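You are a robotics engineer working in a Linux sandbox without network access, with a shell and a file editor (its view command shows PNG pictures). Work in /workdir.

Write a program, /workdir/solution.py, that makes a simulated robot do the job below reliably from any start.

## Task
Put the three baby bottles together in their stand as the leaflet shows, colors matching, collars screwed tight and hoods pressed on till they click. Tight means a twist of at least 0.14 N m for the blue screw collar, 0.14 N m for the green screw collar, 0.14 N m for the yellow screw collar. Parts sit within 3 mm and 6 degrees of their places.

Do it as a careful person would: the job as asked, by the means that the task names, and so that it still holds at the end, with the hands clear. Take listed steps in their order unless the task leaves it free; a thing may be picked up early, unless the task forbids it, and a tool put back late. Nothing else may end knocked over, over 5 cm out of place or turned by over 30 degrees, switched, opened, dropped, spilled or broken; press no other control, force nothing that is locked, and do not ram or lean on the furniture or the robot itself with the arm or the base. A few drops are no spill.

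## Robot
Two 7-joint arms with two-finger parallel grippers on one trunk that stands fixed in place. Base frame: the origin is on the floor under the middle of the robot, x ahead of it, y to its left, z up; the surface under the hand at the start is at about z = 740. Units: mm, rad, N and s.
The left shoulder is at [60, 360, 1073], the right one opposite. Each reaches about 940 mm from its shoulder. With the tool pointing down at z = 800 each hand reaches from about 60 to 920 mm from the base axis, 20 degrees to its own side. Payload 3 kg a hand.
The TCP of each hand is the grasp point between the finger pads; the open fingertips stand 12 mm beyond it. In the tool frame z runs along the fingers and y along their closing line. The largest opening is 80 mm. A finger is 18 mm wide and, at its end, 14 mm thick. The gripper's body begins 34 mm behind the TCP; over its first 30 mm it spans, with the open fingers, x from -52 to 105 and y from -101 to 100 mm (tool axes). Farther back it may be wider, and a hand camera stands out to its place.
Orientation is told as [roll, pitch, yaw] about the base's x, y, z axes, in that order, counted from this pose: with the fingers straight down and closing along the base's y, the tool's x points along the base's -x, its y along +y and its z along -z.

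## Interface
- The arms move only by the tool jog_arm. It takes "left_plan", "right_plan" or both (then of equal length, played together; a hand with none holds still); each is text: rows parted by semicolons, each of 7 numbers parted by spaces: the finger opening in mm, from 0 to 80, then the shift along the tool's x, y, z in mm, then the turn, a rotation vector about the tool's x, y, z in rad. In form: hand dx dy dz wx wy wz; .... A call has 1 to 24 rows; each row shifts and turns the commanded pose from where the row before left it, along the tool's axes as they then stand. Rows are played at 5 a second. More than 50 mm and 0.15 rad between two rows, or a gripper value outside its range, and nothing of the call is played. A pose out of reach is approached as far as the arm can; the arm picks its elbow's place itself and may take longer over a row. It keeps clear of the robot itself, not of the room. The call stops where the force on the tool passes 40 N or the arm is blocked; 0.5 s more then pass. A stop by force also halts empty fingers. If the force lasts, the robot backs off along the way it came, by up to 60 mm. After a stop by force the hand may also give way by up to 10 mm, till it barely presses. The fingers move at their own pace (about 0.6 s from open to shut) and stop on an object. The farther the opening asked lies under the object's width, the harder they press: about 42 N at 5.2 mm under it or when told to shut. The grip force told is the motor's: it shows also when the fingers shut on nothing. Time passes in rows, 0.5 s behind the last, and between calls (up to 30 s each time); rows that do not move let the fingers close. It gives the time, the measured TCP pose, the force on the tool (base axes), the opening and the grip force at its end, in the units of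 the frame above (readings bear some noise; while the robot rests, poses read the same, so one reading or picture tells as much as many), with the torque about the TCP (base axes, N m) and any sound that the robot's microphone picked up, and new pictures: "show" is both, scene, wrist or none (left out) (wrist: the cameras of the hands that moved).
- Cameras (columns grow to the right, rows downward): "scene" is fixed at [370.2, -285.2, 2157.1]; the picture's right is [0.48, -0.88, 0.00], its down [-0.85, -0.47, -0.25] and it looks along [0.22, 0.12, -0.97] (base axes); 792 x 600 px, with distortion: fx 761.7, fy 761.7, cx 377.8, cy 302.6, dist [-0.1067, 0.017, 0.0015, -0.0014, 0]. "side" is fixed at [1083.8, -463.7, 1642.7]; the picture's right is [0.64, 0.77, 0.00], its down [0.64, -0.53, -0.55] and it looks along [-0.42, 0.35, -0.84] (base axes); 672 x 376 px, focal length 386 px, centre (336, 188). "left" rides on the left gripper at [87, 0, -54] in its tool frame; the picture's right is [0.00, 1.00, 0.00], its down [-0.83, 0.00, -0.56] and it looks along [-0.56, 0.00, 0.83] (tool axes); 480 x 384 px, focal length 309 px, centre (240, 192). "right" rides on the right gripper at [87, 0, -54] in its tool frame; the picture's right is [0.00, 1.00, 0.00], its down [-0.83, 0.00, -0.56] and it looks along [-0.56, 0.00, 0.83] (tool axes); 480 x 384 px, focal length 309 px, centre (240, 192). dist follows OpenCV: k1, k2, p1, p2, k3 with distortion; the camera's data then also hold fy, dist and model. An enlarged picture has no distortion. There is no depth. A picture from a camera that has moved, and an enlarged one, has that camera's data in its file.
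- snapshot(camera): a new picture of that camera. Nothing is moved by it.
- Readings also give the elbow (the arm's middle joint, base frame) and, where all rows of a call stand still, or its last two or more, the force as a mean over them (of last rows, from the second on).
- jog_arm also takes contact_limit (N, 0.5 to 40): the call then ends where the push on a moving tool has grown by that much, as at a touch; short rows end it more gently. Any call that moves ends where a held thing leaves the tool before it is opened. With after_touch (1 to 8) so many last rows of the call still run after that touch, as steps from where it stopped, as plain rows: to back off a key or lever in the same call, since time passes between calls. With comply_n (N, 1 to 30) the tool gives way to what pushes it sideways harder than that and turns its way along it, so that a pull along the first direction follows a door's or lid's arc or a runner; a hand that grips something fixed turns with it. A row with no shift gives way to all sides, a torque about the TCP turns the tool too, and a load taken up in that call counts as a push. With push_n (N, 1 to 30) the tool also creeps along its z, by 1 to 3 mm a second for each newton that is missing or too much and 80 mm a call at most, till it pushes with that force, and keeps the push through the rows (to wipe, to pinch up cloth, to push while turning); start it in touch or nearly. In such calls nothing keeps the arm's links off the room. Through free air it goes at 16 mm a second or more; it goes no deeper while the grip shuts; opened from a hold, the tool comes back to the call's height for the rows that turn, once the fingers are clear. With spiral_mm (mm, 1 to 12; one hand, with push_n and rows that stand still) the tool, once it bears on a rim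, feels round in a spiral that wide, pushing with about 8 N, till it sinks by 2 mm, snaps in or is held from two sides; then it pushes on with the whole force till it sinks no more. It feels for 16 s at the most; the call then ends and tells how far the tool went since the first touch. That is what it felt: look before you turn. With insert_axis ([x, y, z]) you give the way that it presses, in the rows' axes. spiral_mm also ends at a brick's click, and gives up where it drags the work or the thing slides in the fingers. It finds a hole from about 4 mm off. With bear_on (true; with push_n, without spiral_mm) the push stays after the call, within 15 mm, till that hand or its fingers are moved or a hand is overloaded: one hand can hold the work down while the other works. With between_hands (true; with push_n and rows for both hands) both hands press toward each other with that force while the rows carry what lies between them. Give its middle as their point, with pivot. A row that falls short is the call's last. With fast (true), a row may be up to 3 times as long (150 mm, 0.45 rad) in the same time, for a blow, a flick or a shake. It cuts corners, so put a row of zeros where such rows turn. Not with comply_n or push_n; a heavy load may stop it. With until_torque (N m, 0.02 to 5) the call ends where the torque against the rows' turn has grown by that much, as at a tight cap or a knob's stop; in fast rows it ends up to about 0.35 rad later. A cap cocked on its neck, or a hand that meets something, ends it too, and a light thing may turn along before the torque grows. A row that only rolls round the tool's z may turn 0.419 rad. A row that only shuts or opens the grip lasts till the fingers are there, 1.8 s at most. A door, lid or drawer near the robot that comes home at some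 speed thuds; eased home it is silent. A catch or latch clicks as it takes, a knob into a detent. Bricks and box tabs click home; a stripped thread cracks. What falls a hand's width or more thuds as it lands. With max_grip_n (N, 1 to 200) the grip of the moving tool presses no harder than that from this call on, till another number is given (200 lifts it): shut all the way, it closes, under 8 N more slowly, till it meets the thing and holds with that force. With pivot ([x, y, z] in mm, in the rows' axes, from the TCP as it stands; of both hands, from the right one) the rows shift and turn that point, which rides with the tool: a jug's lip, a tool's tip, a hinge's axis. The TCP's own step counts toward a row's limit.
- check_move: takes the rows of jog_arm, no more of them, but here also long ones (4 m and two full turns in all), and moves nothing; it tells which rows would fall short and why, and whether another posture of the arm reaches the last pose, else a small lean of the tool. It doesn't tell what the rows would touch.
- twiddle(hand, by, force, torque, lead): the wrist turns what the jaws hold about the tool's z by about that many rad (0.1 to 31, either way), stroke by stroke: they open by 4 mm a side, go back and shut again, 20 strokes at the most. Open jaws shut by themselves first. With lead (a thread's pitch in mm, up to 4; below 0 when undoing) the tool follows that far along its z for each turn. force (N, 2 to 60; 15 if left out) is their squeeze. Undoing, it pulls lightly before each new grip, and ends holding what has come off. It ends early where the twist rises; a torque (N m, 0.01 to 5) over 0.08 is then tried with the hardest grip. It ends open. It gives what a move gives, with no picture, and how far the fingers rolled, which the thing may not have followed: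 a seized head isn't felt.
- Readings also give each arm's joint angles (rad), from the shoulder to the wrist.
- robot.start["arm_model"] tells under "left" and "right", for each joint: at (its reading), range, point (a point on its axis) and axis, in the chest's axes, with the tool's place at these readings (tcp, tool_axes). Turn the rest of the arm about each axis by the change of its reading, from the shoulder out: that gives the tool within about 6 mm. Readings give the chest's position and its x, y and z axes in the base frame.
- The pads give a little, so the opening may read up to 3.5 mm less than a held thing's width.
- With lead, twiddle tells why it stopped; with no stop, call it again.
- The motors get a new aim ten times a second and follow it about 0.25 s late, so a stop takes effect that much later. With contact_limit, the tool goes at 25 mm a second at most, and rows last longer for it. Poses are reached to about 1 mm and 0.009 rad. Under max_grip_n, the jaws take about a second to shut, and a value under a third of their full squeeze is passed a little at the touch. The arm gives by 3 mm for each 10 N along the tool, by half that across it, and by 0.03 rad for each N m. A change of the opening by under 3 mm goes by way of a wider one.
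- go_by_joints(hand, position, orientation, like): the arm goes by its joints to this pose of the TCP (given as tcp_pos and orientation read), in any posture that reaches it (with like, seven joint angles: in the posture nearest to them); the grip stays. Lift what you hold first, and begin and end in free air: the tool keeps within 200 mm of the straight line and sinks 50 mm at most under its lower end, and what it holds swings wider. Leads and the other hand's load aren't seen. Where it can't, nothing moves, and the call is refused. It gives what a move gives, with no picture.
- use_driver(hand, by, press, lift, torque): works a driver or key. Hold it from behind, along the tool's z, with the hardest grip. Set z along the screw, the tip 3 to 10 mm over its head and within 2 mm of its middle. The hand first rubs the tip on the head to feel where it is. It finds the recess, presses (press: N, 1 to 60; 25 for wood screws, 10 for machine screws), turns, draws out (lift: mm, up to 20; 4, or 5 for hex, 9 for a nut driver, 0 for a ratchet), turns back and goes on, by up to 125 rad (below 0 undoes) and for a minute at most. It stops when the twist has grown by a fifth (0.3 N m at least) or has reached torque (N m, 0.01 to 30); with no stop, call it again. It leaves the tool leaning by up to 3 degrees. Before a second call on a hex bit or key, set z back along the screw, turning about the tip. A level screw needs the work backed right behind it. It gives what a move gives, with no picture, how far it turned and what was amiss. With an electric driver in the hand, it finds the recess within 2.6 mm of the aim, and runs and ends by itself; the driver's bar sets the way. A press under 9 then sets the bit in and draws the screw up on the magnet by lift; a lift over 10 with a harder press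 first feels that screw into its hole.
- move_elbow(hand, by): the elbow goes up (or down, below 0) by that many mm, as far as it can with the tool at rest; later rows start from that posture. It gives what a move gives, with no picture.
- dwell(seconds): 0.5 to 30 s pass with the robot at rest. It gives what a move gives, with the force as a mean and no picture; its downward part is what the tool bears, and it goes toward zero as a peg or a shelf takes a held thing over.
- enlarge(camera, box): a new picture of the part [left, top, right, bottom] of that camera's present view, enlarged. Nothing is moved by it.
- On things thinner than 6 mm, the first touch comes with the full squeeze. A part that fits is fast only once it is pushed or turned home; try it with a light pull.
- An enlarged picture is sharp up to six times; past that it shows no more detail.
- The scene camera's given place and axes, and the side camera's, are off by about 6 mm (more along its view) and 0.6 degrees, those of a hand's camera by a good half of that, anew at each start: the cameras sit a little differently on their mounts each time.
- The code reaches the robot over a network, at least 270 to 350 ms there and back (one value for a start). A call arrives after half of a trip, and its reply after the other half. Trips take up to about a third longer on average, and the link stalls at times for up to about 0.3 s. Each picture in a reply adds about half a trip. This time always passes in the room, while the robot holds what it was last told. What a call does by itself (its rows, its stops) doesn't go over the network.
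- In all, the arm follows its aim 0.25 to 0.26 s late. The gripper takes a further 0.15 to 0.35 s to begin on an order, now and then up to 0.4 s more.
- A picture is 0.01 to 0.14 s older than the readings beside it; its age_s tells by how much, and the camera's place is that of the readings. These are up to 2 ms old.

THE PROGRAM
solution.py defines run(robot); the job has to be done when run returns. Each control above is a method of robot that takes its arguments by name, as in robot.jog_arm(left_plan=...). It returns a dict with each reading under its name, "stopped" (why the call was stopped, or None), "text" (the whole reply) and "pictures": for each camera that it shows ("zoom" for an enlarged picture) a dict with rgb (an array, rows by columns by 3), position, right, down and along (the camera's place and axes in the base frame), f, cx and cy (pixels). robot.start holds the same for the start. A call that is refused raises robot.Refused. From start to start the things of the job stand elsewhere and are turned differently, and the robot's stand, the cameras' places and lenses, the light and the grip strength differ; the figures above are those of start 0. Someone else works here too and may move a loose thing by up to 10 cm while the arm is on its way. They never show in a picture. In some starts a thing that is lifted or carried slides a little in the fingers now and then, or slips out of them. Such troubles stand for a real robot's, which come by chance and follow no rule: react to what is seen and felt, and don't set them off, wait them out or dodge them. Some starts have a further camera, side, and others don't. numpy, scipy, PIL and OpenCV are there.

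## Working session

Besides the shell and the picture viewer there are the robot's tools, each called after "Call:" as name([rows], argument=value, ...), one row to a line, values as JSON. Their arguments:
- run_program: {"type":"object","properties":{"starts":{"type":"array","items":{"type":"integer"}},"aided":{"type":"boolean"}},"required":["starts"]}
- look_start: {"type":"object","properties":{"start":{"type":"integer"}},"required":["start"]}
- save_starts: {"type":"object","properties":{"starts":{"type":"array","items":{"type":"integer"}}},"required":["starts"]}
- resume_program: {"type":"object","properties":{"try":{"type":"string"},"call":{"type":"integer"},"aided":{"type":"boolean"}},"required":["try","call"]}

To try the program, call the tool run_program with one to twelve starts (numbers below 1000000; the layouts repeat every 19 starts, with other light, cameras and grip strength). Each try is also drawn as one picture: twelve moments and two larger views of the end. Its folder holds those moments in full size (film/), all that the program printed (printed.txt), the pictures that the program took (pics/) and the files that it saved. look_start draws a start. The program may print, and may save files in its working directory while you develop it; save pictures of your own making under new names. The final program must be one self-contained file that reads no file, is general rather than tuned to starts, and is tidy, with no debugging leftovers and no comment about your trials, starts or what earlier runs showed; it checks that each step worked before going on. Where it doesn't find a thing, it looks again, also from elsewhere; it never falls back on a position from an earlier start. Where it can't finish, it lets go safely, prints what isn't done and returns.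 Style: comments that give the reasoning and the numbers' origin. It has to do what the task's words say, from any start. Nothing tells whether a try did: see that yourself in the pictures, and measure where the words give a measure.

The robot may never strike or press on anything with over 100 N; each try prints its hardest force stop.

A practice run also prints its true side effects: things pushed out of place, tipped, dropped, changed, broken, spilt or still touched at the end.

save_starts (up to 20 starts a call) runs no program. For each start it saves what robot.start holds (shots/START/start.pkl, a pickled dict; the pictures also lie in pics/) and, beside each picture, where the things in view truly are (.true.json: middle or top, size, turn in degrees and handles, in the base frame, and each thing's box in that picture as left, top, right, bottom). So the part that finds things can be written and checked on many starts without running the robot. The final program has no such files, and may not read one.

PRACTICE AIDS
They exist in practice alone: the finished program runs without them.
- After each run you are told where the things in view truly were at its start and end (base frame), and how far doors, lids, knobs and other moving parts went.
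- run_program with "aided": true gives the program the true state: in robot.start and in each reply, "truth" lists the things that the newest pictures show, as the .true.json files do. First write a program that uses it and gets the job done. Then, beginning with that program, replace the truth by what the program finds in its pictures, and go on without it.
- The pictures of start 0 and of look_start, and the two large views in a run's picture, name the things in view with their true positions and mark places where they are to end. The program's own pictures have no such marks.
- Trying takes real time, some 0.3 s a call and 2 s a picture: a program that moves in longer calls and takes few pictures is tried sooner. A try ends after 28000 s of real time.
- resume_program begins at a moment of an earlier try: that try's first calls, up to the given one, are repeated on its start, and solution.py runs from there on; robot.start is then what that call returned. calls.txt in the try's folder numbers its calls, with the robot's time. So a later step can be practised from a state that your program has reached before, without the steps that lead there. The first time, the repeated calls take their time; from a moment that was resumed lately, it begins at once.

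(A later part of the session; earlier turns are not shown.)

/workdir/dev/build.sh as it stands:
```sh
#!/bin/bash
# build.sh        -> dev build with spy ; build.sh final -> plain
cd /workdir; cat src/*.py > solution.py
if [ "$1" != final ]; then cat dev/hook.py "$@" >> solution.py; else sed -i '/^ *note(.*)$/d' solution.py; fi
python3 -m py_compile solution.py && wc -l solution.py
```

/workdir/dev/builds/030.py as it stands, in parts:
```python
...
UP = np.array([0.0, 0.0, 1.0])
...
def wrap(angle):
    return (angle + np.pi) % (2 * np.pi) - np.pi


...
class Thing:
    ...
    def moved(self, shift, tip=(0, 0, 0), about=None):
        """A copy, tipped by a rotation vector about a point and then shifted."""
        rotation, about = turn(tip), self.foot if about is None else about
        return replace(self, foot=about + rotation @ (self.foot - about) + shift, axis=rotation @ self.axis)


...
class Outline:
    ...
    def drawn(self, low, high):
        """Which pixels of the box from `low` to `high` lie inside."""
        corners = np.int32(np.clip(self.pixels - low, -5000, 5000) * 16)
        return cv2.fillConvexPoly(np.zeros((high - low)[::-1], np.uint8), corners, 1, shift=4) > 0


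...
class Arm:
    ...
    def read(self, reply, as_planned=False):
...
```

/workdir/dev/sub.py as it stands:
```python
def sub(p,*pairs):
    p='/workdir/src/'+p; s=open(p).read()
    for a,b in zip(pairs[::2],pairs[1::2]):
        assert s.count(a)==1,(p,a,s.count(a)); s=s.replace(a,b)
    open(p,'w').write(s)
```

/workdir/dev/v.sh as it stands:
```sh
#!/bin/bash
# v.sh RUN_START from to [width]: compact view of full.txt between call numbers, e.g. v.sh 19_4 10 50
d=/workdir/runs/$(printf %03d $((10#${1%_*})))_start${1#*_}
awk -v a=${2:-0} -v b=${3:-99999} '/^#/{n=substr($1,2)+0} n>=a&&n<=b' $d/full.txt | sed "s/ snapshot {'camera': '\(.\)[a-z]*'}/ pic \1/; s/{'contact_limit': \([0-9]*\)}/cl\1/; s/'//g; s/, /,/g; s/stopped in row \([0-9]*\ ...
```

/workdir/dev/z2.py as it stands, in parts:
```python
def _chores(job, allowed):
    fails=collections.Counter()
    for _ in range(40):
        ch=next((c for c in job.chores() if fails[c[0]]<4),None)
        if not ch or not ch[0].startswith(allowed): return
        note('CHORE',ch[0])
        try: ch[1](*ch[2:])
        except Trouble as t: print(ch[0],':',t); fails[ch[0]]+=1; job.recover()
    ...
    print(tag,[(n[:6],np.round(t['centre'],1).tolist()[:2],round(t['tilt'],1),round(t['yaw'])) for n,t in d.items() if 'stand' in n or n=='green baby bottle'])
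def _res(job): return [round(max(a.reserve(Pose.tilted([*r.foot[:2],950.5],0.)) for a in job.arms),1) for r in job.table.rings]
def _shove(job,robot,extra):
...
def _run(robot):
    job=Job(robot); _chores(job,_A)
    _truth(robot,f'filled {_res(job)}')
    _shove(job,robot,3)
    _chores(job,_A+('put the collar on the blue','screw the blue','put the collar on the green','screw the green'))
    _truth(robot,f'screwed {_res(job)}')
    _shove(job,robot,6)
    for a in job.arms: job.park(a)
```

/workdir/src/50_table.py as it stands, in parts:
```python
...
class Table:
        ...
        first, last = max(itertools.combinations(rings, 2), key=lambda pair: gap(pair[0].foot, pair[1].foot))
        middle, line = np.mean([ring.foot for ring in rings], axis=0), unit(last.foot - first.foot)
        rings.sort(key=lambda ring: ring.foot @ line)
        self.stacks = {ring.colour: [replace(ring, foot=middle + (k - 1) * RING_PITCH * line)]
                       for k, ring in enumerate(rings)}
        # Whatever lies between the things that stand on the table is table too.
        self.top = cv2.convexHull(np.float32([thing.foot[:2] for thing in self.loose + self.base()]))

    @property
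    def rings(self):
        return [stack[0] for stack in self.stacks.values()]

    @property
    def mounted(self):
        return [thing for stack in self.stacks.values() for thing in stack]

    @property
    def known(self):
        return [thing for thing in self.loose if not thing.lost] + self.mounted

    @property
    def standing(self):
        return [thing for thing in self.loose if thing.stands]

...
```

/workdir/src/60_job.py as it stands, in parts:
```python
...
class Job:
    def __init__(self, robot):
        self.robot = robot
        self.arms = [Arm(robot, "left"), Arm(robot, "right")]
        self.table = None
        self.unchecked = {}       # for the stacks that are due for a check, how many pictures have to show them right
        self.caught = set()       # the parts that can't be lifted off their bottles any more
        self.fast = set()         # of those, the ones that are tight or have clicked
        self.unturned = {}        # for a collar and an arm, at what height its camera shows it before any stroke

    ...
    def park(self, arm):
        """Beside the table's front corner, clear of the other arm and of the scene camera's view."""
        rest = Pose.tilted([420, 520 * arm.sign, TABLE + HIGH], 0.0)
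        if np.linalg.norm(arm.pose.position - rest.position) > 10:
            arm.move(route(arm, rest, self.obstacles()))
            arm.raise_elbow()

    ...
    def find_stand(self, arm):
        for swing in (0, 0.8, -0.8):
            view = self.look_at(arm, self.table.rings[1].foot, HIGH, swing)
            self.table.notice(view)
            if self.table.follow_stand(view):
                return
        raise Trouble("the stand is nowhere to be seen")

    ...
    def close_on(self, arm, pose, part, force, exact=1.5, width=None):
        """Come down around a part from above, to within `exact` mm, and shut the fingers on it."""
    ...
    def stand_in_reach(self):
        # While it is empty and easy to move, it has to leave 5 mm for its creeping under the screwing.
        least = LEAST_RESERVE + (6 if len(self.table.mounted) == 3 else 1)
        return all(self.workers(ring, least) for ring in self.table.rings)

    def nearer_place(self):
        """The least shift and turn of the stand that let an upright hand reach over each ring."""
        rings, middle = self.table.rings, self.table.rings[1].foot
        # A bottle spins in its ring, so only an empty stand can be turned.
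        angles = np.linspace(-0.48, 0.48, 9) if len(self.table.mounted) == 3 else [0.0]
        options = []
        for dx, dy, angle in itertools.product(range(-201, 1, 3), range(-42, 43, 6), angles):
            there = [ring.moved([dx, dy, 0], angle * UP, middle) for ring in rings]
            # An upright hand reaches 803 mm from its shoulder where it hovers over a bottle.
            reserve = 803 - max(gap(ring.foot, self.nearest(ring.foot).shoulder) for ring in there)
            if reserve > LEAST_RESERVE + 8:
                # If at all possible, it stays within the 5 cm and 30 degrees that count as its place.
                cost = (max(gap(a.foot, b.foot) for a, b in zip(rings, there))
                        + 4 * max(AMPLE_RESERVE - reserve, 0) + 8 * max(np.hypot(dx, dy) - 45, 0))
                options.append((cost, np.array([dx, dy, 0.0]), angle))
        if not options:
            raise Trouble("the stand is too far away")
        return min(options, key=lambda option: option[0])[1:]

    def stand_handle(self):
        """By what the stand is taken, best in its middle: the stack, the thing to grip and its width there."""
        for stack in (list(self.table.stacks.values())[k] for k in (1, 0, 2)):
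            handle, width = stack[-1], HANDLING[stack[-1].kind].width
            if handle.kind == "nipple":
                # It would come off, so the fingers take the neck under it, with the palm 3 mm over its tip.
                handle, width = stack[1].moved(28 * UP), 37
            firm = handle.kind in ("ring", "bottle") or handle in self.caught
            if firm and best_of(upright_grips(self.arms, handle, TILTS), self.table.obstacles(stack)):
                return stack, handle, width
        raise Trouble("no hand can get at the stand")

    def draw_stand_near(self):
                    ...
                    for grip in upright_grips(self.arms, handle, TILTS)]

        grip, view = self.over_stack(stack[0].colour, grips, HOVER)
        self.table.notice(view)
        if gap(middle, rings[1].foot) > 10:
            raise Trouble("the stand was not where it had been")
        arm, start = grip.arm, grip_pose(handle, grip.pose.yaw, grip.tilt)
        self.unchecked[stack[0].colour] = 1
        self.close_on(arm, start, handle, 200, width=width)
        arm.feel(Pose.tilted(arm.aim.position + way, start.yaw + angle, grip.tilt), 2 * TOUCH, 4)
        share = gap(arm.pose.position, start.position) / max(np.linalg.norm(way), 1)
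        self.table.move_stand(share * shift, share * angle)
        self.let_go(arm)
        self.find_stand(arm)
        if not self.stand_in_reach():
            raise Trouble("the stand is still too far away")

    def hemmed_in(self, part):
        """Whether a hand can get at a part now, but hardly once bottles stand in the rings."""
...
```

Call:
run_program(starts=[6,0,5,2], aided=true)

```text
start 6: the program ran to its end; ended at 917 s after 462 calls; force stops 0; side effects: none; picture: runs/032_start6/film.png
truly, at the start (base frame, mm): baby bottle stand middle [791.0, -87.0, 754.0], turned 40.0 degrees; blue baby bottle middle [818.0, 79.0, 794.0], turned -77.0 degrees; bottle nipple middle [713.0, -244.0, 761.0], turned -127.0 degrees; green baby bottle middle [836.0, -382.0, 794.0], turned 177.0 degrees; bottle nipple middle [757.0, -413.0, 761.0], turned 174.0 degrees; yellow baby bottle middle [747.0, -339.0, 794.0], turned -71.0 degrees; bottle nipple middle [609.0, -238.0, 761.0], turned 135.0 degrees; blue screw collar middle [926.0, -485.0, 748.0], turned 58.0 degrees; blue bottle hood middle [642.0, 169.0, 762.0], turned 67.0 degrees; green screw collar middle [625.0, 37.0, 748.0], turned 97.0 degrees; green bottle hood middle [743.0, -495.0, 762.0], turned 69.0 degrees; yellow screw collar middle [580.0, -486.0, 748.0], turned 98.0 degrees; yellow bottle hood middle [706.0, 295.0, 762.0], turned -58.0 degrees
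truly, at the end (base frame, mm): baby bottle stand middle [751.0, -110.0, 754.0], turned 65.0 degrees; blue baby bottle middle [720.0, -179.0, 800.0], turned -108.0 degrees; bottle nipple middle [751.0, -109.0, 869.0], turned -85.0 degrees; green baby bottle middle [750.0, -109.0, 800.0], turned -158.0 degrees; bottle nipple middle [783.0, -40.0, 869.0], turned -158.0 degrees; yellow baby bottle middle [782.0, -41.0, 800.0], turned -41.0 degrees; bottle nipple middle [720.0, -179.0, 869.0], turned 129.0 degrees; blue screw collar middle [720.0, -179.0, 852.0], turned 4.0 degrees; blue bottle hood middle [642.0, 169.0, 762.0], turned 67.0 degrees; green screw collar middle [750.0, -109.0, 852.0], turned 78.0 degrees; green bottle hood middle [743.0, -495.0, 762.0], turned 69.0 degrees; yellow screw collar middle [580.0, -486.0, 748.0], turned 98.0 degrees; yellow bottle hood middle [706.0, 295.0, 762.0], turned -58.0 degrees
#59 draw the stand within reach : the stand is still too far away
#217 filled [np.float64(121.7), np.float64(71.3), np.float64(16.8)] [('baby b', [747.0, -111.0], 0, 65), ('green ', [746.0, -112.0], 0, -155)]
#223 shove: the fingers shut to 32.9 mm on the green bottle
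#224 shoved 14 [np.float64(122.9), np.float64(71.8), np.float64(16.6)] [('baby b', [747.0, -111.0], 0, 65), ('green ', [747.0, -111.0], 1, -155)]
#228 drawn [np.float64(121.8), np.float64(71.2), np.float64(16.4)] [('baby b', [747.0, -112.0], 0, 65), ('green ', [747.0, -111.0], 0, -155)]
#432 screwed [np.float64(120.2), np.float64(69.7), np.float64(15.0)] [('baby b', [749.0, -111.0], 0, 66), ('green ', [749.0, -111.0], 0, -158)]
#439 EVENT [717, -181, 800, 1] -> blue bottle [729, -176, 800] t0
#439 EVENT [749, -111, 800, 1] -> green bottle [762, -106, 800] t1
#439 EVENT [779, -41, 869, 0] -> nipple [792, -37, 869] t0
#439 EVENT [778, -43, 800, 0] -> yellow bottle [791, -38, 800] t0
#439 EVENT [717, -181, 869, 0] -> nipple [730, -176, 869] t0
#439 EVENT [716, -181, 852, 0] -> blue collar [729, -176, 852] t0
#444 shove: the stand is still too far away
#445 shoved 15 [np.float64(107.4), np.float64(56.7), np.float64(2.0)] [('baby b', [760.0, -107.0], 0, 65), ('green ', [761.0, -106.0], 0, -158)]
#452 EVENT [730, -176, 869, 0] -> nipple [720, -179, 869] t0
#452 EVENT [762, -106, 800, 1] -> green bottle [750, -110, 801] t1
#460 drawn [np.float64(117.6), np.float64(67.0), np.float64(12.4)] [('baby b', [751.0, -110.0], 0, 65), ('green ', [750.0, -109.0], 0, -158)]
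#462 cpu 53 wall 983

start 0: the program ran to its end; ended at 911 s after 428 calls; force stops 0; side effects: none; picture: runs/032_start0/film.png
truly, at the start (base frame, mm): baby bottle stand middle [819.0, 38.0, 754.0], turned -87.0 degrees; blue baby bottle middle [684.0, 11.0, 794.0], turned 75.0 degrees; bottle nipple middle [771.0, 361.0, 761.0], turned 119.0 degrees; green baby bottle middle [649.0, -361.0, 794.0], turned 85.0 degrees; bottle nipple middle [617.0, -72.0, 761.0], turned -179.0 degrees; yellow baby bottle middle [846.0, -256.0, 794.0], turned 40.0 degrees; bottle nipple middle [715.0, -59.0, 761.0], turned -53.0 degrees; blue screw collar middle [845.0, -378.0, 748.0], turned 158.0 degrees; blue bottle hood middle [698.0, 362.0, 762.0], turned 64.0 degrees; green screw collar middle [610.0, -2.0, 748.0], turned 77.0 degrees; green bottle hood middle [849.0, -460.0, 762.0], turned -156.0 degrees; yellow screw collar middle [740.0, -291.0, 748.0], turned 5.0 degrees; yellow bottle hood middle [709.0, 195.0, 762.0], turned 107.0 degrees
truly, at the end (base frame, mm): baby bottle stand middle [782.0, 40.0, 754.0], turned -89.0 degrees; blue baby bottle middle [782.0, 117.0, 800.0], turned 71.0 degrees; bottle nipple middle [783.0, 41.0, 869.0], turned 81.0 degrees; green baby bottle middle [782.0, 41.0, 800.0], turned -171.0 degrees; bottle nipple middle [782.0, 117.0, 869.0], turned -176.0 degrees; yellow baby bottle middle [782.0, -36.0, 800.0], turned 89.0 degrees; bottle nipple middle [783.0, -35.0, 869.0], turned -63.0 degrees; blue screw collar middle [782.0, 117.0, 852.0], turned -155.0 degrees; blue bottle hood middle [698.0, 362.0, 762.0], turned 64.0 degrees; green screw collar middle [782.0, 41.0, 852.0], turned 51.0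 degrees; green bottle hood middle [849.0, -460.0, 762.0], turned -156.0 degrees; yellow screw collar middle [740.0, -291.0, 748.0], turned 5.0 degrees; yellow bottle hood middle [709.0, 195.0, 762.0], turned 107.0 degrees
#193 filled [np.float64(49.7), np.float64(19.2), np.float64(16.1)] [('baby b', [774.0, 39.0], 0, -88), ('green ', [775.0, 39.0], 0, -162)]
#200 shove: the fingers shut to 32.3 mm on the green bottle
#201 shoved 13 [np.float64(49.7), np.float64(19.1), np.float64(15.8)] [('baby b', [774.0, 39.0], 0, -88), ('green ', [775.0, 39.0], 0, -162)]
#204 drawn [np.float64(49.8), np.float64(19.3), np.float64(16.1)] [('baby b', [774.0, 39.0], 0, -88), ('green ', [774.0, 39.0], 0, -162)]
#401 screwed [np.float64(46.9), np.float64(17.0), np.float64(15.1)] [('baby b', [776.0, 38.0], 0, -88), ('green ', [776.0, 38.0], 0, -171)]
#407 EVENT [777, 38, 800, 1] -> green bottle [787, 43, 800] t1
#407 EVENT [777, -37, 800, 1] -> yellow bottle [787, -34, 800] t0
#407 EVENT [774, 114, 800, 1] -> blue bottle [785, 119, 800] t0
#407 EVENT [774, 115, 869, 0] -> nipple [786, 119, 869] t0
#407 EVENT [773, 115, 852, 0] -> blue collar [785, 119, 852] t0
#412 shove: the stand is still too far away
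#413 shoved 15 [np.float64(37.1), np.float64(9.0), np.float64(4.6)] [('baby b', [787.0, 43.0], 0, -89), ('green ', [788.0, 43.0], 0, -171)]
#427 drawn [np.float64(40.5), np.float64(12.6), np.float64(10.5)] [('baby b', [782.0, 40.0], 0, -89), ('green ', [782.0, 41.0], 0, -171)]
#428 cpu 53 wall 980

start 5: the program ran to its end; ended at 932 s after 431 calls; force stops 0; side effects: none; picture: runs/032_start5/film.png
truly, at the start (base frame, mm): baby bottle stand middle [815.0, -128.0, 754.0], turned 95.0 degrees; blue baby bottle middle [689.0, 171.0, 794.0], turned 19.0 degrees; bottle nipple middle [685.0, 242.0, 761.0], turned 58.0 degrees; green baby bottle middle [704.0, -55.0, 794.0], turned -110.0 degrees; bottle nipple middle [587.0, 23.0, 761.0], turned -38.0 degrees; yellow baby bottle middle [699.0, -382.0, 794.0], turned -122.0 degrees; bottle nipple middle [599.0, 224.0, 761.0], turned -148.0 degrees; blue screw collar middle [630.0, -275.0, 748.0], turned 148.0 degrees; blue bottle hood middle [730.0, 77.0, 762.0], turned -174.0 degrees; green screw collar middle [812.0, 172.0, 748.0], turned 90.0 degrees; green bottle hood middle [709.0, -494.0, 762.0], turned 99.0 degrees; yellow screw collar middle [644.0, -148.0, 748.0], turned -106.0 degrees; yellow bottle hood middle [701.0, 392.0, 762.0], turned 81.0 degrees
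truly, at the end (base frame, mm): baby bottle stand middle [796.0, -133.0, 754.0], turned 93.0 degrees; blue baby bottle middle [801.0, -208.0, 800.0], turned -5.0 degrees; bottle nipple middle [793.0, -57.0, 869.0], turned 30.0 degrees; green baby bottle middle [796.0, -133.0, 800.0], turned -82.0 degrees; bottle nipple middle [801.0, -208.0, 869.0], turned -56.0 degrees; yellow baby bottle middle [792.0, -57.0, 800.0], turned -63.0 degrees; bottle nipple middle [796.0, -133.0, 869.0], turned 174.0 degrees; blue screw collar middle [801.0, -208.0, 852.0], turned -159.0 degrees; blue bottle hood middle [730.0, 77.0, 762.0], turned -174.0 degrees; green screw collar middle [796.0, -133.0, 852.0], turned 116.0 degrees; green bottle hood middle [709.0, -494.0, 762.0], turned 99.0 degrees; yellow screw collar middle [644.0, -148.0, 748.0], turned -106.0 degrees; yellow bottle hood middle [701.0, 392.0, 762.0], turned 81.0 degrees
#205 filled [np.float64(48.0), np.float64(34.9), np.float64(14.6)] [('baby b', [793.0, -134.0], 0, 94), ('green ', [793.0, -134.0], 0, -76)]
#210 shove: the fingers shut to 32.5 mm on the green bottle
#211 shoved 12 [np.float64(47.5), np.float64(34.5), np.float64(14.4)] [('baby b', [793.0, -134.0], 0, 94), ('green ', [793.0, -134.0], 0, -76)]
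#214 drawn [np.float64(48.2), np.float64(35.0), np.float64(14.7)] [('baby b', [793.0, -134.0], 0, 94), ('green ', [793.0, -134.0], 0, -76)]
#404 screwed [np.float64(46.0), np.float64(33.1), np.float64(13.1)] [('baby b', [795.0, -133.0], 0, 95), ('green ', [795.0, -133.0], 0, -82)]
#411 EVENT [790, -58, 869, 0] -> nipple [800, -52, 869] t0
#411 EVENT [795, -133, 800, 0] -> green bottle [805, -128, 800] t1
#411 EVENT [788, -58, 800, 0] -> yellow bottle [799, -52, 800] t0
#415 shove: the stand is still too far away
#416 shoved 13 [np.float64(36.5), np.float64(22.5), np.float64(1.6)] [('baby b', [804.0, -128.0], 0, 94), ('green ', [805.0, -128.0], 0, -82)]
#423 EVENT [805, -128, 800, 1] -> green bottle [795, -133, 800] t1
#430 drawn [np.float64(46.5), np.float64(31.9), np.float64(10.2)] [('baby b', [796.0, -133.0], 0, 93), ('green ', [796.0, -133.0], 0, -82)]
#431 cpu 53 wall 1017

start 2: the program ran to its end; ended at 897 s after 403 calls; force stops 0; side effects: none; picture: runs/032_start2/film.png
truly, at the start (base frame, mm): baby bottle stand middle [755.0, -34.0, 754.0], turned -94.0 degrees; blue baby bottle middle [760.0, 300.0, 794.0], turned -9.0 degrees; bottle nipple middle [685.0, 404.0, 761.0], turned -3.0 degrees; green baby bottle middle [813.0, -238.0, 794.0], turned -145.0 degrees; bottle nipple middle [601.0, 93.0, 761.0], turned -111.0 degrees; yellow baby bottle middle [759.0, -332.0, 794.0], turned -1.0 degrees; bottle nipple middle [854.0, -25.0, 761.0], turned -45.0 degrees; blue screw collar middle [659.0, -310.0, 748.0], turned -39.0 degrees; blue bottle hood middle [677.0, 313.0, 762.0], turned 156.0 degrees; green screw collar middle [614.0, 205.0, 748.0], turned -106.0 degrees; green bottle hood middle [619.0, -190.0, 762.0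], turned -68.0 degrees; yellow screw collar middle [614.0, -83.0, 748.0], turned 81.0 degrees; yellow bottle hood middle [841.0, 171.0, 762.0], turned -7.0 degrees
truly, at the end (base frame, mm): baby bottle stand middle [778.0, -45.0, 754.0], turned -94.0 degrees; blue baby bottle middle [783.0, 32.0, 800.0], turned -51.0 degrees; bottle nipple middle [772.0, -122.0, 869.0], turned -51.0 degrees; green baby bottle middle [778.0, -45.0, 800.0], turned -112.0 degrees; bottle nipple middle [783.0, 31.0, 869.0], turned -117.0 degrees; yellow baby bottle middle [772.0, -121.0, 800.0], turned 33.0 degrees; bottle nipple middle [778.0, -45.0, 869.0], turned 118.0 degrees; blue screw collar middle [783.0, 32.0, 852.0], turned -11.0 degrees; blue bottle hood middle [677.0, 313.0, 762.0], turned 156.0 degrees; green screw collar middle [778.0, -45.0, 852.0], turned -116.0 degrees; green bottle hood middle [619.0, -190.0, 762.0], turned -68.0 degrees; yellow screw collar middle [614.0, -83.0, 748.0], turned 81.0 degrees; yellow bottle hood middle [841.0, 171.0, 762.0], turned -7.0 degrees
#190 filled [np.float64(32.3), np.float64(35.2), np.float64(69.7)] [('baby b', [754.0, -34.0], 0, -95), ('green ', [754.0, -35.0], 0, -107)]
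#195 shove: the fingers shut to 32.8 mm on the green bottle
#196 shoved 29 [np.float64(32.4), np.float64(35.4), np.float64(69.8)] [('baby b', [754.0, -34.0], 0, -95), ('green ', [754.0, -35.0], 0, -107)]
#199 drawn [np.float64(32.3), np.float64(35.0), np.float64(69.4)] [('baby b', [754.0, -34.0], 0, -95), ('green ', [754.0, -35.0], 0, -106)]
#388 screwed [np.float64(29.7), np.float64(33.4), np.float64(68.3)] [('baby b', [756.0, -34.0], 0, -95), ('green ', [757.0, -34.0], 0, -114)]
#394 EVENT [763, 41, 869, 0] -> nipple [783, 31, 869] t0
#394 EVENT [762, 41, 800, 0] -> blue bottle [783, 32, 800] t0
#394 EVENT [762, 41, 852, 0] -> blue collar [783, 32, 852] t0
#394 EVENT [758, -33, 800, 1] -> green bottle [780, -45, 801] t2
#394 EVENT [749, -112, 869, 0] -> nipple [772, -122, 869] t0
#394 EVENT [749, -111, 800, 1] -> yellow bottle [772, -121, 800] t0
#399 shoved 30 [np.float64(8.3), np.float64(18.3), np.float64(50.0)] [('baby b', [778.0, -45.0], 0, -94), ('green ', [778.0, -45.0], 0, -112)]
#402 drawn [np.float64(7.9), np.float64(18.3), np.float64(50.0)] [('baby b', [778.0, -45.0], 0, -94), ('green ', [778.0, -45.0], 0, -112)]
#403 cpu 90 wall 986
```

```bash
cd /workdir; dev/v.sh 32_6 45 72 250 | grep -v "^ *$"; dev/v.sh 32_6 217 226 250
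```

```text
#45 move/let_go r n=6 p=[660.5,-294.6,831.7] o=[0.004,0.002,0.139] F=[-0.1,-0.2,-0.6] Tz=-0.03 w=39.5
#46 pic r
#47 move/go r n=10 p=[787.9,-87.7,834.2] o=[-0.002,0.0,0.396] F=[0.1,0.0,-0.3] Tz=-0.01 w=72.4
#48 move_elbow {hand: right,by: 32.880205455705436}
#49 pic r
 stand {blue: np.float64(0.84),green: np.float64(0.93),yellow: np.float64(0.9)} [ 0.6 -0.1] 0.003
#50 feel/approach r n=7 cl4 p=[790.4,-85.4,784.5] o=[0.0,0.0,0.396] F=[0.4,-0.1,-0.4] Tz=0.06 w=72.4
#51 feel/approach r n=3 cl4 p=[789.4,-86.6,777.8] o=[0.0,0.0,0.396] F=[0.5,1.0,0.9] Tz=0.03 w=72.4
#52 feel/approach r n=7 cl4 p=[790.5,-86.9,763.4] o=[-0.002,0.0,0.396] F=[-0.2,-1.0,-0.2] Tz=0.01 w=72.4
#53 grip/close_on r n=1 {g: 200} p=[790.5,-87.0,763.5] o=[0.0,0.0,0.396] F=[-0.4,0.8,-0.4] Tz=-0.06 w=59.1
#54 feel/draw_stand_near r n=14 cl8 p=[750.7,-111.7,763.2] o=[0.002,0.0,0.88] F=[0.4,-2.1,-0.3] Tz=-0.08 w=59.0 | bottle stand [751,-111,754] t0 y65
#55 grip/release r n=1 {g: 200} p=[750.6,-111.5,763.2] o=[0.002,0.0,0.88] F=[0.3,-0.1,-0.2] Tz=0.01 w=72.8
#56 move/let_go r n=6 p=[751.0,-110.5,832.2] o=[0.002,0.0,0.88] F=[-0.2,0.3,-1.0] Tz=0.0 w=72.8
#57 move/go r n=10 p=[626.6,-155.0,1028.4] o=[-0.002,0.003,0.351] F=[0.3,-0.2,-0.7] Tz=-0.01 w=79.8
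#58 move_elbow {hand: right,by: 36.13097804030099}
#59 pic r
 stand {blue: np.float64(0.98),green: np.float64(1.0),yellow: np.float64(1.0)} [0.5 1.2] -0.051
draw the stand within reach : the stand is still too far away
#60 move/recover l n=2 p=[420.1,521.1,1028.7] o=[0.002,0.004,0.0] F=[0.5,0.2,-0.9] Tz=0.02 w=79.7
#61 move/recover r n=2 p=[626.6,-154.5,1028.2] o=[-0.002,0.003,0.351] F=[-0.2,-0.1,0.0] Tz=0.01 w=79.8
 CHORE draw the stand within reach
#62 move/go r n=10 p=[748.7,-109.6,832.6] o=[-0.002,0.004,0.386] F=[-0.6,0.0,0.7] Tz=0.01 w=72.7
#63 move_elbow {hand: right,by: 33.57592799000281}
#64 pic r
 stand {blue: np.float64(0.8),green: np.float64(0.96),yellow: np.float64(0.9)} [-0.3 -0.6] -0.005
#65 feel/approach r n=7 cl4 p=[752.7,-111.1,784.6] o=[-0.002,0.003,0.387] F=[0.2,-0.4,-0.7] Tz=-0.01 w=72.7
#66 feel/approach r n=3 cl4 p=[750.2,-110.8,777.5] o=[-0.002,0.003,0.386] F=[0.1,0.9,0.7] Tz=-0.06 w=72.7
#67 feel/approach r n=7 cl4 p=[750.8,-110.7,763.3] o=[-0.002,0.003,0.387] F=[0.5,-0.3,-0.5] Tz=0.01 w=72.7
#68 grip/close_on r n=1 {g: 200} p=[750.8,-110.6,763.4] o=[-0.002,0.003,0.386] F=[0.5,0.0,0.7] Tz=0.13 w=59.3
#69 feel/draw_stand_near r n=3 cl8 p=[747.0,-111.5,763.3] o=[-0.002,0.003,0.386] F=[-0.2,-1.0,1.1] Tz=0.06 w=59.3 | bottle stand [747,-111,754] t0 y65
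#70 grip/release r n=1 {g: 200} p=[746.9,-111.4,763.3] o=[-0.002,0.003,0.386] F=[0.7,-0.4,-0.7] Tz=-0.03 w=73.3
#71 move/let_go r n=6 p=[747.3,-110.4,833.9] o=[-0.002,0.003,0.386] F=[-0.5,-0.5,0.4] Tz=-0.03 w=73.3
#72 move/go r n=10 p=[623.7,-156.1,1030.0] o=[-0.002,-0.002,0.357] F=[-0.1,0.2,-0.2] Tz=0.01 w=80.2
#217 pic s
filled [np.float64(121.7),np.float64(71.3),np.float64(16.8)] [(baby b,[747.0,-111.0],0,65),(green ,[746.0,-112.0],0,-155)]
#218 move/go r n=15 p=[746.1,-112.0,929.1] o=[0.0,-0.002,1.878] F=[0.5,-0.6,1.1] Tz=0.0 w=62.5
#219 move_elbow {hand: right,by: 32.17910711091645}
#220 pic r
 stand {blue: np.float64(0.84),green: np.float64(1.05),yellow: np.float64(1.03)} [-0.6 0.3] -0.012
#221 feel/approach r n=7 cl4 p=[746.8,-111.4,878.6] o=[0.0,-0.002,1.878] F=[-0.1,-0.2,0.8] Tz=-0.01 w=62.5
#222 feel/approach r n=9 cl4 p=[747.5,-111.0,859.0] o=[0.0,-0.002,1.878] F=[1.3,-0.3,1.2] Tz=0.0 w=62.5
#223 grip/close_on r n=1 {g: 200} p=[747.4,-111.0,859.1] o=[0.0,-0.002,1.878] F=[0.1,-0.2,0.1] Tz=0.0 w=32.9
shove: the fingers shut to 32.9 mm on the green bottle
#224 pic s
shoved 14 [np.float64(122.9),np.float64(71.8),np.float64(16.6)] [(baby b,[747.0,-111.0],0,65),(green ,[747.0,-111.0],1,-155)]
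 CHORE check the green bottle
#225 move/go r n=19 p=[746.4,-111.2,941.1] o=[0.003,-0.002,0.379] F=[-0.1,-0.4,0.5] Tz=0.02 w=40.9
#226 move_elbow {hand: right,by: 53.886771712940345}
```

```bash
cd /workdir/dev; python3 - <<'E'
from sub import sub
sub('60_job.py',
'''        self.unturned = {} ''','''        self.drawn = np.zeros(3)  # how far the hands have shifted the stand along x and y, and turned it
        self.unturned = {} ''',
'''        angles = np.linspace(-0.48, 0.48, 9) if len(self.table.mounted) == 3 else [0.0]
''','''        angles = np.linspace(-0.48, 0.48, 9) - self.drawn[2] if len(self.table.mounted) == 3 else [0.0]
''',
'''8 * max(np.hypot(dx, dy) - 45, 0))''','''8 * max(np.hypot(*self.drawn[:2] + [dx, dy]) - 45, 0))''',
'''stack[1].moved(28 * UP), 37''','''stack[1].moved(28 * UP), 34''',
'''        self.close_on(arm, start, handle, 200, width=width)
''','''        before = self.table.stand_place
        self.close_on(arm, start, handle, 200, width=width)
''',
'''        self.find_stand(arm)
        if not self.stand_in_reach():
''','''        self.find_stand(arm)
        change = self.table.stand_place - before
        self.drawn += [*change[:2], wrap(change[2])]
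        if not self.stand_in_reach():
''')
sub('50_table.py',
'''    @property
    def mounted(self):''','''    @property
    def stand_place(self):
        """The x and y of its middle, and the direction of its row."""
        first, middle, last = (ring.foot for ring in self.rings)
        return np.array([*middle[:2], np.arctan2(last[1] - first[1], last[0] - first[0])])

    @property
    def mounted(self):''')
E
cd /workdir; python3 - <<'E'
s=open('dev/z2.py').read()
a=s.index("    _chores(job,_A+('put the collar"); b=s.index("    for a in job.arms: job.park(a)")
s=s[:a]+"    _shove(job,robot,12)\n"+s[b:]
s=s.replace("return [round(max(","return [float(round(max(").replace("for a in job.arms),1) for r","for a in job.arms),1)) for r")
open('dev/z3.py','w').write(s)
E
dev/build.sh dev/z3.py
```

```text
2173 solution.py
```

Call:
run_program(starts=[6,0,5,310], aided=true)

```text
start 6: the program ran to its end; ended at 508 s after 245 calls; force stops 0; side effects: none; picture: runs/033_start6/film.png
truly, at the start (base frame, mm): baby bottle stand middle [791.0, -87.0, 754.0], turned 40.0 degrees; blue baby bottle middle [818.0, 79.0, 794.0], turned -77.0 degrees; bottle nipple middle [713.0, -244.0, 761.0], turned -127.0 degrees; green baby bottle middle [836.0, -382.0, 794.0], turned 177.0 degrees; bottle nipple middle [757.0, -413.0, 761.0], turned 174.0 degrees; yellow baby bottle middle [747.0, -339.0, 794.0], turned -71.0 degrees; bottle nipple middle [609.0, -238.0, 761.0], turned 135.0 degrees; blue screw collar middle [926.0, -485.0, 748.0], turned 58.0 degrees; blue bottle hood middle [642.0, 169.0, 762.0], turned 67.0 degrees; green screw collar middle [625.0, 37.0, 748.0], turned 97.0 degrees; green bottle hood middle [743.0, -495.0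, 762.0], turned 69.0 degrees; yellow screw collar middle [580.0, -486.0, 748.0], turned 98.0 degrees; yellow bottle hood middle [706.0, 295.0, 762.0], turned -58.0 degrees
truly, at the end (base frame, mm): baby bottle stand middle [749.0, -104.0, 754.0], turned 64.0 degrees; blue baby bottle middle [716.0, -173.0, 800.0], turned -100.0 degrees; bottle nipple middle [749.0, -103.0, 869.0], turned -75.0 degrees; green baby bottle middle [749.0, -104.0, 800.0], turned -153.0 degrees; bottle nipple middle [783.0, -36.0, 869.0], turned -159.0 degrees; yellow baby bottle middle [782.0, -36.0, 800.0], turned -41.0 degrees; bottle nipple middle [717.0, -173.0, 869.0], turned 138.0 degrees; blue screw collar middle [926.0, -485.0, 748.0], turned 58.0 degrees; blue bottle hood middle [642.0, 169.0, 762.0], turned 67.0 degrees; green screw collar middle [625.0, 37.0, 748.0], turned 97.0 degrees; green bottle hood middle [743.0, -495.0, 762.0], turned 69.0 degrees; yellow screw collar middle [580.0, -486.0, 748.0], turned 98.0 degrees; yellow bottle hood middle [706.0, 295.0, 762.0], turned -58.0 degrees
#197 filled [118.1, 67.4, 12.7] [('baby b', [751.0, -112.0], 0, 65), ('green ', [751.0, -113.0], 0, -153)]
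#210 shoved 10 [115.3, 64.4, 9.5] [('baby b', [754.0, -111.0], 0, 65), ('green ', [753.0, -111.0], 0, -153)]
#214 drawn [115.4, 64.4, 9.5] [('baby b', [754.0, -111.0], 0, 65), ('green ', [753.0, -111.0], 0, -153)]
#221 EVENT [787, -43, 869, 0] -> nipple [798, -37, 869] t0
#221 EVENT [786, -42, 800, 0] -> yellow bottle [797, -36, 800] t0
#221 EVENT [722, -180, 869, 0] -> nipple [733, -174, 869] t0
#221 EVENT [721, -180, 800, 0] -> blue bottle [733, -175, 800] t0
#221 EVENT [753, -111, 800, 0] -> green bottle [767, -105, 801] t1
#226 shove: the stand is still too far away
#227 shoved 16 [102.9, 51.8, -3.2] [('baby b', [765.0, -105.0], 0, 65), ('green ', [765.0, -105.0], 0, -153)]
#234 EVENT [798, -37, 869, 0] -> nipple [784, -36, 869] t0
#234 EVENT [797, -36, 800, 0] -> yellow bottle [783, -36, 800] t0
#234 EVENT [733, -175, 800, 0] -> blue bottle [717, -173, 800] t0
#234 EVENT [733, -174, 869, 0] -> nipple [717, -173, 869] t0
#234 EVENT [765, -105, 800, 0] -> green bottle [748, -105, 801] t2
#243 drawn [118.4, 66.4, 10.6] [('baby b', [749.0, -104.0], 0, 64), ('green ', [749.0, -104.0], 0, -153)]
#245 cpu 35 wall 491

start 0: the program ran to its end; ended at 583 s after 259 calls; force stops 0; side effects: none; picture: runs/033_start0/film.png
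truly, at the start (base frame, mm): baby bottle stand middle [819.0, 38.0, 754.0], turned -87.0 degrees; blue baby bottle middle [684.0, 11.0, 794.0], turned 75.0 degrees; bottle nipple middle [771.0, 361.0, 761.0], turned 119.0 degrees; green baby bottle middle [649.0, -361.0, 794.0], turned 85.0 degrees; bottle nipple middle [617.0, -72.0, 761.0], turned -179.0 degrees; yellow baby bottle middle [846.0, -256.0, 794.0], turned 40.0 degrees; bottle nipple middle [715.0, -59.0, 761.0], turned -53.0 degrees; blue screw collar middle [845.0, -378.0, 748.0], turned 158.0 degrees; blue bottle hood middle [698.0, 362.0, 762.0], turned 64.0 degrees; green screw collar middle [610.0, -2.0, 748.0], turned 77.0 degrees; green bottle hood middle [849.0, -460.0, 762.0], turned -156.0 degrees; yellow screw collar middle [740.0, -291.0, 748.0], turned 5.0 degrees; yellow bottle hood middle [709.0, 195.0, 762.0], turned 107.0 degrees
truly, at the end (base frame, mm): baby bottle stand middle [778.0, 45.0, 754.0], turned -89.0 degrees; blue baby bottle middle [777.0, 121.0, 800.0], turned 81.0 degrees; bottle nipple middle [777.0, 44.0, 869.0], turned 95.0 degrees; green baby bottle middle [778.0, 45.0, 800.0], turned 92.0 degrees; bottle nipple middle [778.0, 121.0, 869.0], turned -163.0 degrees; yellow baby bottle middle [779.0, -32.0, 800.0], turned 95.0 degrees; bottle nipple middle [778.0, -32.0, 869.0], turned -61.0 degrees; blue screw collar middle [845.0, -378.0, 748.0], turned 158.0 degrees; blue bottle hood middle [698.0, 362.0, 762.0], turned 64.0 degrees; green screw collar middle [610.0, -2.0, 748.0], turned 77.0 degrees; green bottle hood middle [849.0, -460.0, 762.0], turned -156.0 degrees; yellow screw collar middle [740.0, -291.0, 748.0], turned 5.0 degrees; yellow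 bottle hood middle [709.0, 195.0, 762.0], turned 107.0 degrees
#99 EVENT [633, -170, 810, 0] -> green bottle [626, -175, 794] t0
#99 put the green bottle in its ring : the green bottle slipped in the left hand
#215 filled [51.3, 21.8, 21.3] [('baby b', [771.0, 38.0], 0, -89), ('green ', [770.0, 38.0], 0, 92)]
#223 EVENT [772, -39, 869, 0] -> nipple [783, -33, 869] t0
#223 EVENT [772, -39, 800, 0] -> yellow bottle [784, -33, 800] t0
#223 EVENT [770, 114, 869, 0] -> nipple [783, 120, 869] t0
#223 EVENT [768, 113, 800, 1] -> blue bottle [782, 120, 800] t0
#223 EVENT [770, 37, 800, 0] -> green bottle [785, 44, 800] t0
#229 shoved 18 [41.3, 13.2, 8.1] [('baby b', [784.0, 44.0], 0, -89), ('green ', [784.0, 44.0], 0, 92)]
#232 drawn [40.4, 12.5, 7.4] [('baby b', [784.0, 44.0], 0, -89), ('green ', [784.0, 44.0], 0, 92)]
#239 EVENT [784, -33, 800, 0] -> yellow bottle [794, -26, 800] t0
#239 EVENT [783, -33, 869, 0] -> nipple [793, -27, 869] t0
#243 shove: the stand is still too far away
#244 shoved 13 [34.1, 6.4, -4.3] [('baby b', [794.0, 50.0], 0, -89), ('green ', [794.0, 51.0], 0, 92)]
#251 EVENT [791, 126, 800, 0] -> blue bottle [777, 121, 800] t0
#251 EVENT [792, 126, 869, 0] -> nipple [778, 121, 869] t0
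#251 EVENT [794, -26, 800, 0] -> yellow bottle [779, -32, 800] t0
#251 EVENT [793, -27, 869, 0] -> nipple [778, -32, 869] t0
#251 EVENT [794, 50, 801, 0] -> green bottle [777, 44, 801] t1
#258 drawn [45.9, 18.0, 12.3] [('baby b', [778.0, 45.0], 0, -89), ('green ', [778.0, 45.0], 0, 92)]
#259 cpu 44 wall 534

start 5: the program ran to its end; ended at 588 s after 264 calls; force stops 0; side effects: none; picture: runs/033_start5/film.png
truly, at the start (base frame, mm): baby bottle stand middle [815.0, -128.0, 754.0], turned 95.0 degrees; blue baby bottle middle [689.0, 171.0, 794.0], turned 19.0 degrees; bottle nipple middle [685.0, 242.0, 761.0], turned 58.0 degrees; green baby bottle middle [704.0, -55.0, 794.0], turned -110.0 degrees; bottle nipple middle [587.0, 23.0, 761.0], turned -38.0 degrees; yellow baby bottle middle [699.0, -382.0, 794.0], turned -122.0 degrees; bottle nipple middle [599.0, 224.0, 761.0], turned -148.0 degrees; blue screw collar middle [630.0, -275.0, 748.0], turned 148.0 degrees; blue bottle hood middle [730.0, 77.0, 762.0], turned -174.0 degrees; green screw collar middle [812.0, 172.0, 748.0], turned 90.0 degrees; green bottle hood middle [709.0, -494.0, 762.0], turned 99.0 degrees; yellow screw collar middle [644.0, -148.0, 748.0], turned -106.0 degrees; yellow bottle hood middle [701.0, 392.0, 762.0], turned 81.0 degrees
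truly, at the end (base frame, mm): baby bottle stand middle [803.0, -135.0, 754.0], turned 100.0 degrees; blue baby bottle middle [815.0, -210.0, 800.0], turned -14.0 degrees; bottle nipple middle [790.0, -60.0, 869.0], turned 29.0 degrees; green baby bottle middle [803.0, -135.0, 800.0], turned -65.0 degrees; bottle nipple middle [816.0, -210.0, 869.0], turned -64.0 degrees; yellow baby bottle middle [790.0, -59.0, 800.0], turned -55.0 degrees; bottle nipple middle [803.0, -135.0, 869.0], turned -176.0 degrees; blue screw collar middle [630.0, -275.0, 748.0], turned 148.0 degrees; blue bottle hood middle [730.0, 77.0, 762.0], turned -174.0 degrees; green screw collar middle [812.0, 172.0, 748.0], turned 90.0 degrees; green bottle hood middle [709.0, -494.0, 762.0], turned 99.0 degrees; yellow screw collar middle [644.0, -148.0, 748.0], turned -106.0 degrees; yellow bottle hood middle [701.0, 392.0, 762.0], turned 81.0 degrees
#202 filled [28.8, 24.8, 13.5] [('baby b', [804.0, -134.0], 0, 101), ('green ', [804.0, -134.0], 0, -66)]
#214 shoved 10 [24.8, 20.1, 8.2] [('baby b', [808.0, -132.0], 0, 101), ('green ', [808.0, -131.0], 0, -66)]
#217 drawn [25.4, 20.7, 8.7] [('baby b', [808.0, -132.0], 0, 101), ('green ', [808.0, -131.0], 0, -66)]
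#223 EVENT [808, -131, 800, 0] -> green bottle [818, -127, 801] t3
#228 shove: the stand is still too far away
#229 shoved 15 [15.4, 10.5, -1.5] [('baby b', [816.0, -127.0], 0, 101), ('green ', [816.0, -127.0], 0, -66)]
#240 draw the stand within reach : the stand is still too far away
#248 EVENT [825, -204, 800, 0] -> blue bottle [815, -210, 800] t0
#248 EVENT [826, -204, 869, 0] -> nipple [816, -210, 869] t0
#263 drawn [31.4, 25.8, 13.0] [('baby b', [803.0, -135.0], 0, 100), ('green ', [803.0, -135.0], 0, -65)]
#264 cpu 44 wall 559

start 310: the program ran to its end; ended at 545 s after 262 calls; force stops 0; side effects: none; picture: runs/033_start310/film.png
truly, at the start (base frame, mm): baby bottle stand middle [791.0, -87.0, 754.0], turned 40.0 degrees; blue baby bottle middle [818.0, 79.0, 794.0], turned -77.0 degrees; bottle nipple middle [713.0, -244.0, 761.0], turned -127.0 degrees; green baby bottle middle [836.0, -382.0, 794.0], turned 177.0 degrees; bottle nipple middle [757.0, -413.0, 761.0], turned 174.0 degrees; yellow baby bottle middle [747.0, -339.0, 794.0], turned -71.0 degrees; bottle nipple middle [609.0, -238.0, 761.0], turned 135.0 degrees; blue screw collar middle [926.0, -485.0, 748.0], turned 58.0 degrees; blue bottle hood middle [642.0, 169.0, 762.0], turned 67.0 degrees; green screw collar middle [625.0, 37.0, 748.0], turned 97.0 degrees; green bottle hood middle [743.0, -495.0, 762.0], turned 69.0 degrees; yellow screw collar middle [580.0, -486.0, 748.0], turned 98.0 degrees; yellow bottle hood middle [706.0, 295.0, 762.0], turned -58.0 degrees
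truly, at the end (base frame, mm): baby bottle stand middle [752.0, -108.0, 754.0], turned 68.0 degrees; blue baby bottle middle [724.0, -179.0, 800.0], turned -98.0 degrees; bottle nipple middle [751.0, -108.0, 869.0], turned -76.0 degrees; green baby bottle middle [751.0, -108.0, 800.0], turned -146.0 degrees; bottle nipple middle [781.0, -37.0, 869.0], turned -158.0 degrees; yellow baby bottle middle [781.0, -38.0, 800.0], turned -40.0 degrees; bottle nipple middle [724.0, -178.0, 869.0], turned 139.0 degrees; blue screw collar middle [926.0, -485.0, 748.0], turned 58.0 degrees; blue bottle hood middle [642.0, 169.0, 762.0], turned 67.0 degrees; green screw collar middle [625.0, 37.0, 748.0], turned 97.0 degrees; green bottle hood middle [743.0, -495.0, 762.0], turned 69.0 degrees; yellow screw collar middle [580.0, -486.0, 748.0], turned 98.0 degrees; yellow bottle hood middle [706.0, 295.0, 762.0], turned -58.0 degrees
#55 draw the stand within reach : the stand is still too far away
#191 filled [114.3, 65.9, 13.1] [('baby b', [752.0, -110.0], 0, 67), ('green ', [752.0, -111.0], 0, -144)]
#201 shove: the stand is still too far away
#202 shoved 10 [107.4, 58.7, 5.8] [('baby b', [759.0, -107.0], 0, 67), ('green ', [759.0, -108.0], 0, -144)]
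#215 drawn [112.4, 63.9, 11.1] [('baby b', [753.0, -107.0], 0, 68), ('green ', [753.0, -107.0], 0, -144)]
#221 EVENT [783, -37, 869, 0] -> nipple [794, -31, 869] t0
#221 EVENT [726, -178, 869, 0] -> nipple [737, -172, 869] t0
#221 EVENT [725, -178, 800, 0] -> blue bottle [737, -173, 800] t0
#221 EVENT [782, -37, 800, 0] -> yellow bottle [794, -32, 800] t0
#221 EVENT [753, -107, 801, 0] -> green bottle [767, -101, 801] t2
#226 shove: the stand is still too far away
#227 shoved 17 [99.3, 50.6, -2.3] [('baby b', [765.0, -102.0], 0, 68), ('green ', [765.0, -101.0], 0, -144)]
#233 EVENT [765, -101, 800, 0] -> green bottle [755, -105, 801] t4
#238 draw the stand within reach : the stand is still too far away
#261 drawn [113.3, 65.0, 12.3] [('baby b', [752.0, -108.0], 0, 68), ('green ', [751.0, -108.0], 0, -146)]
#262 cpu 43 wall 526
```

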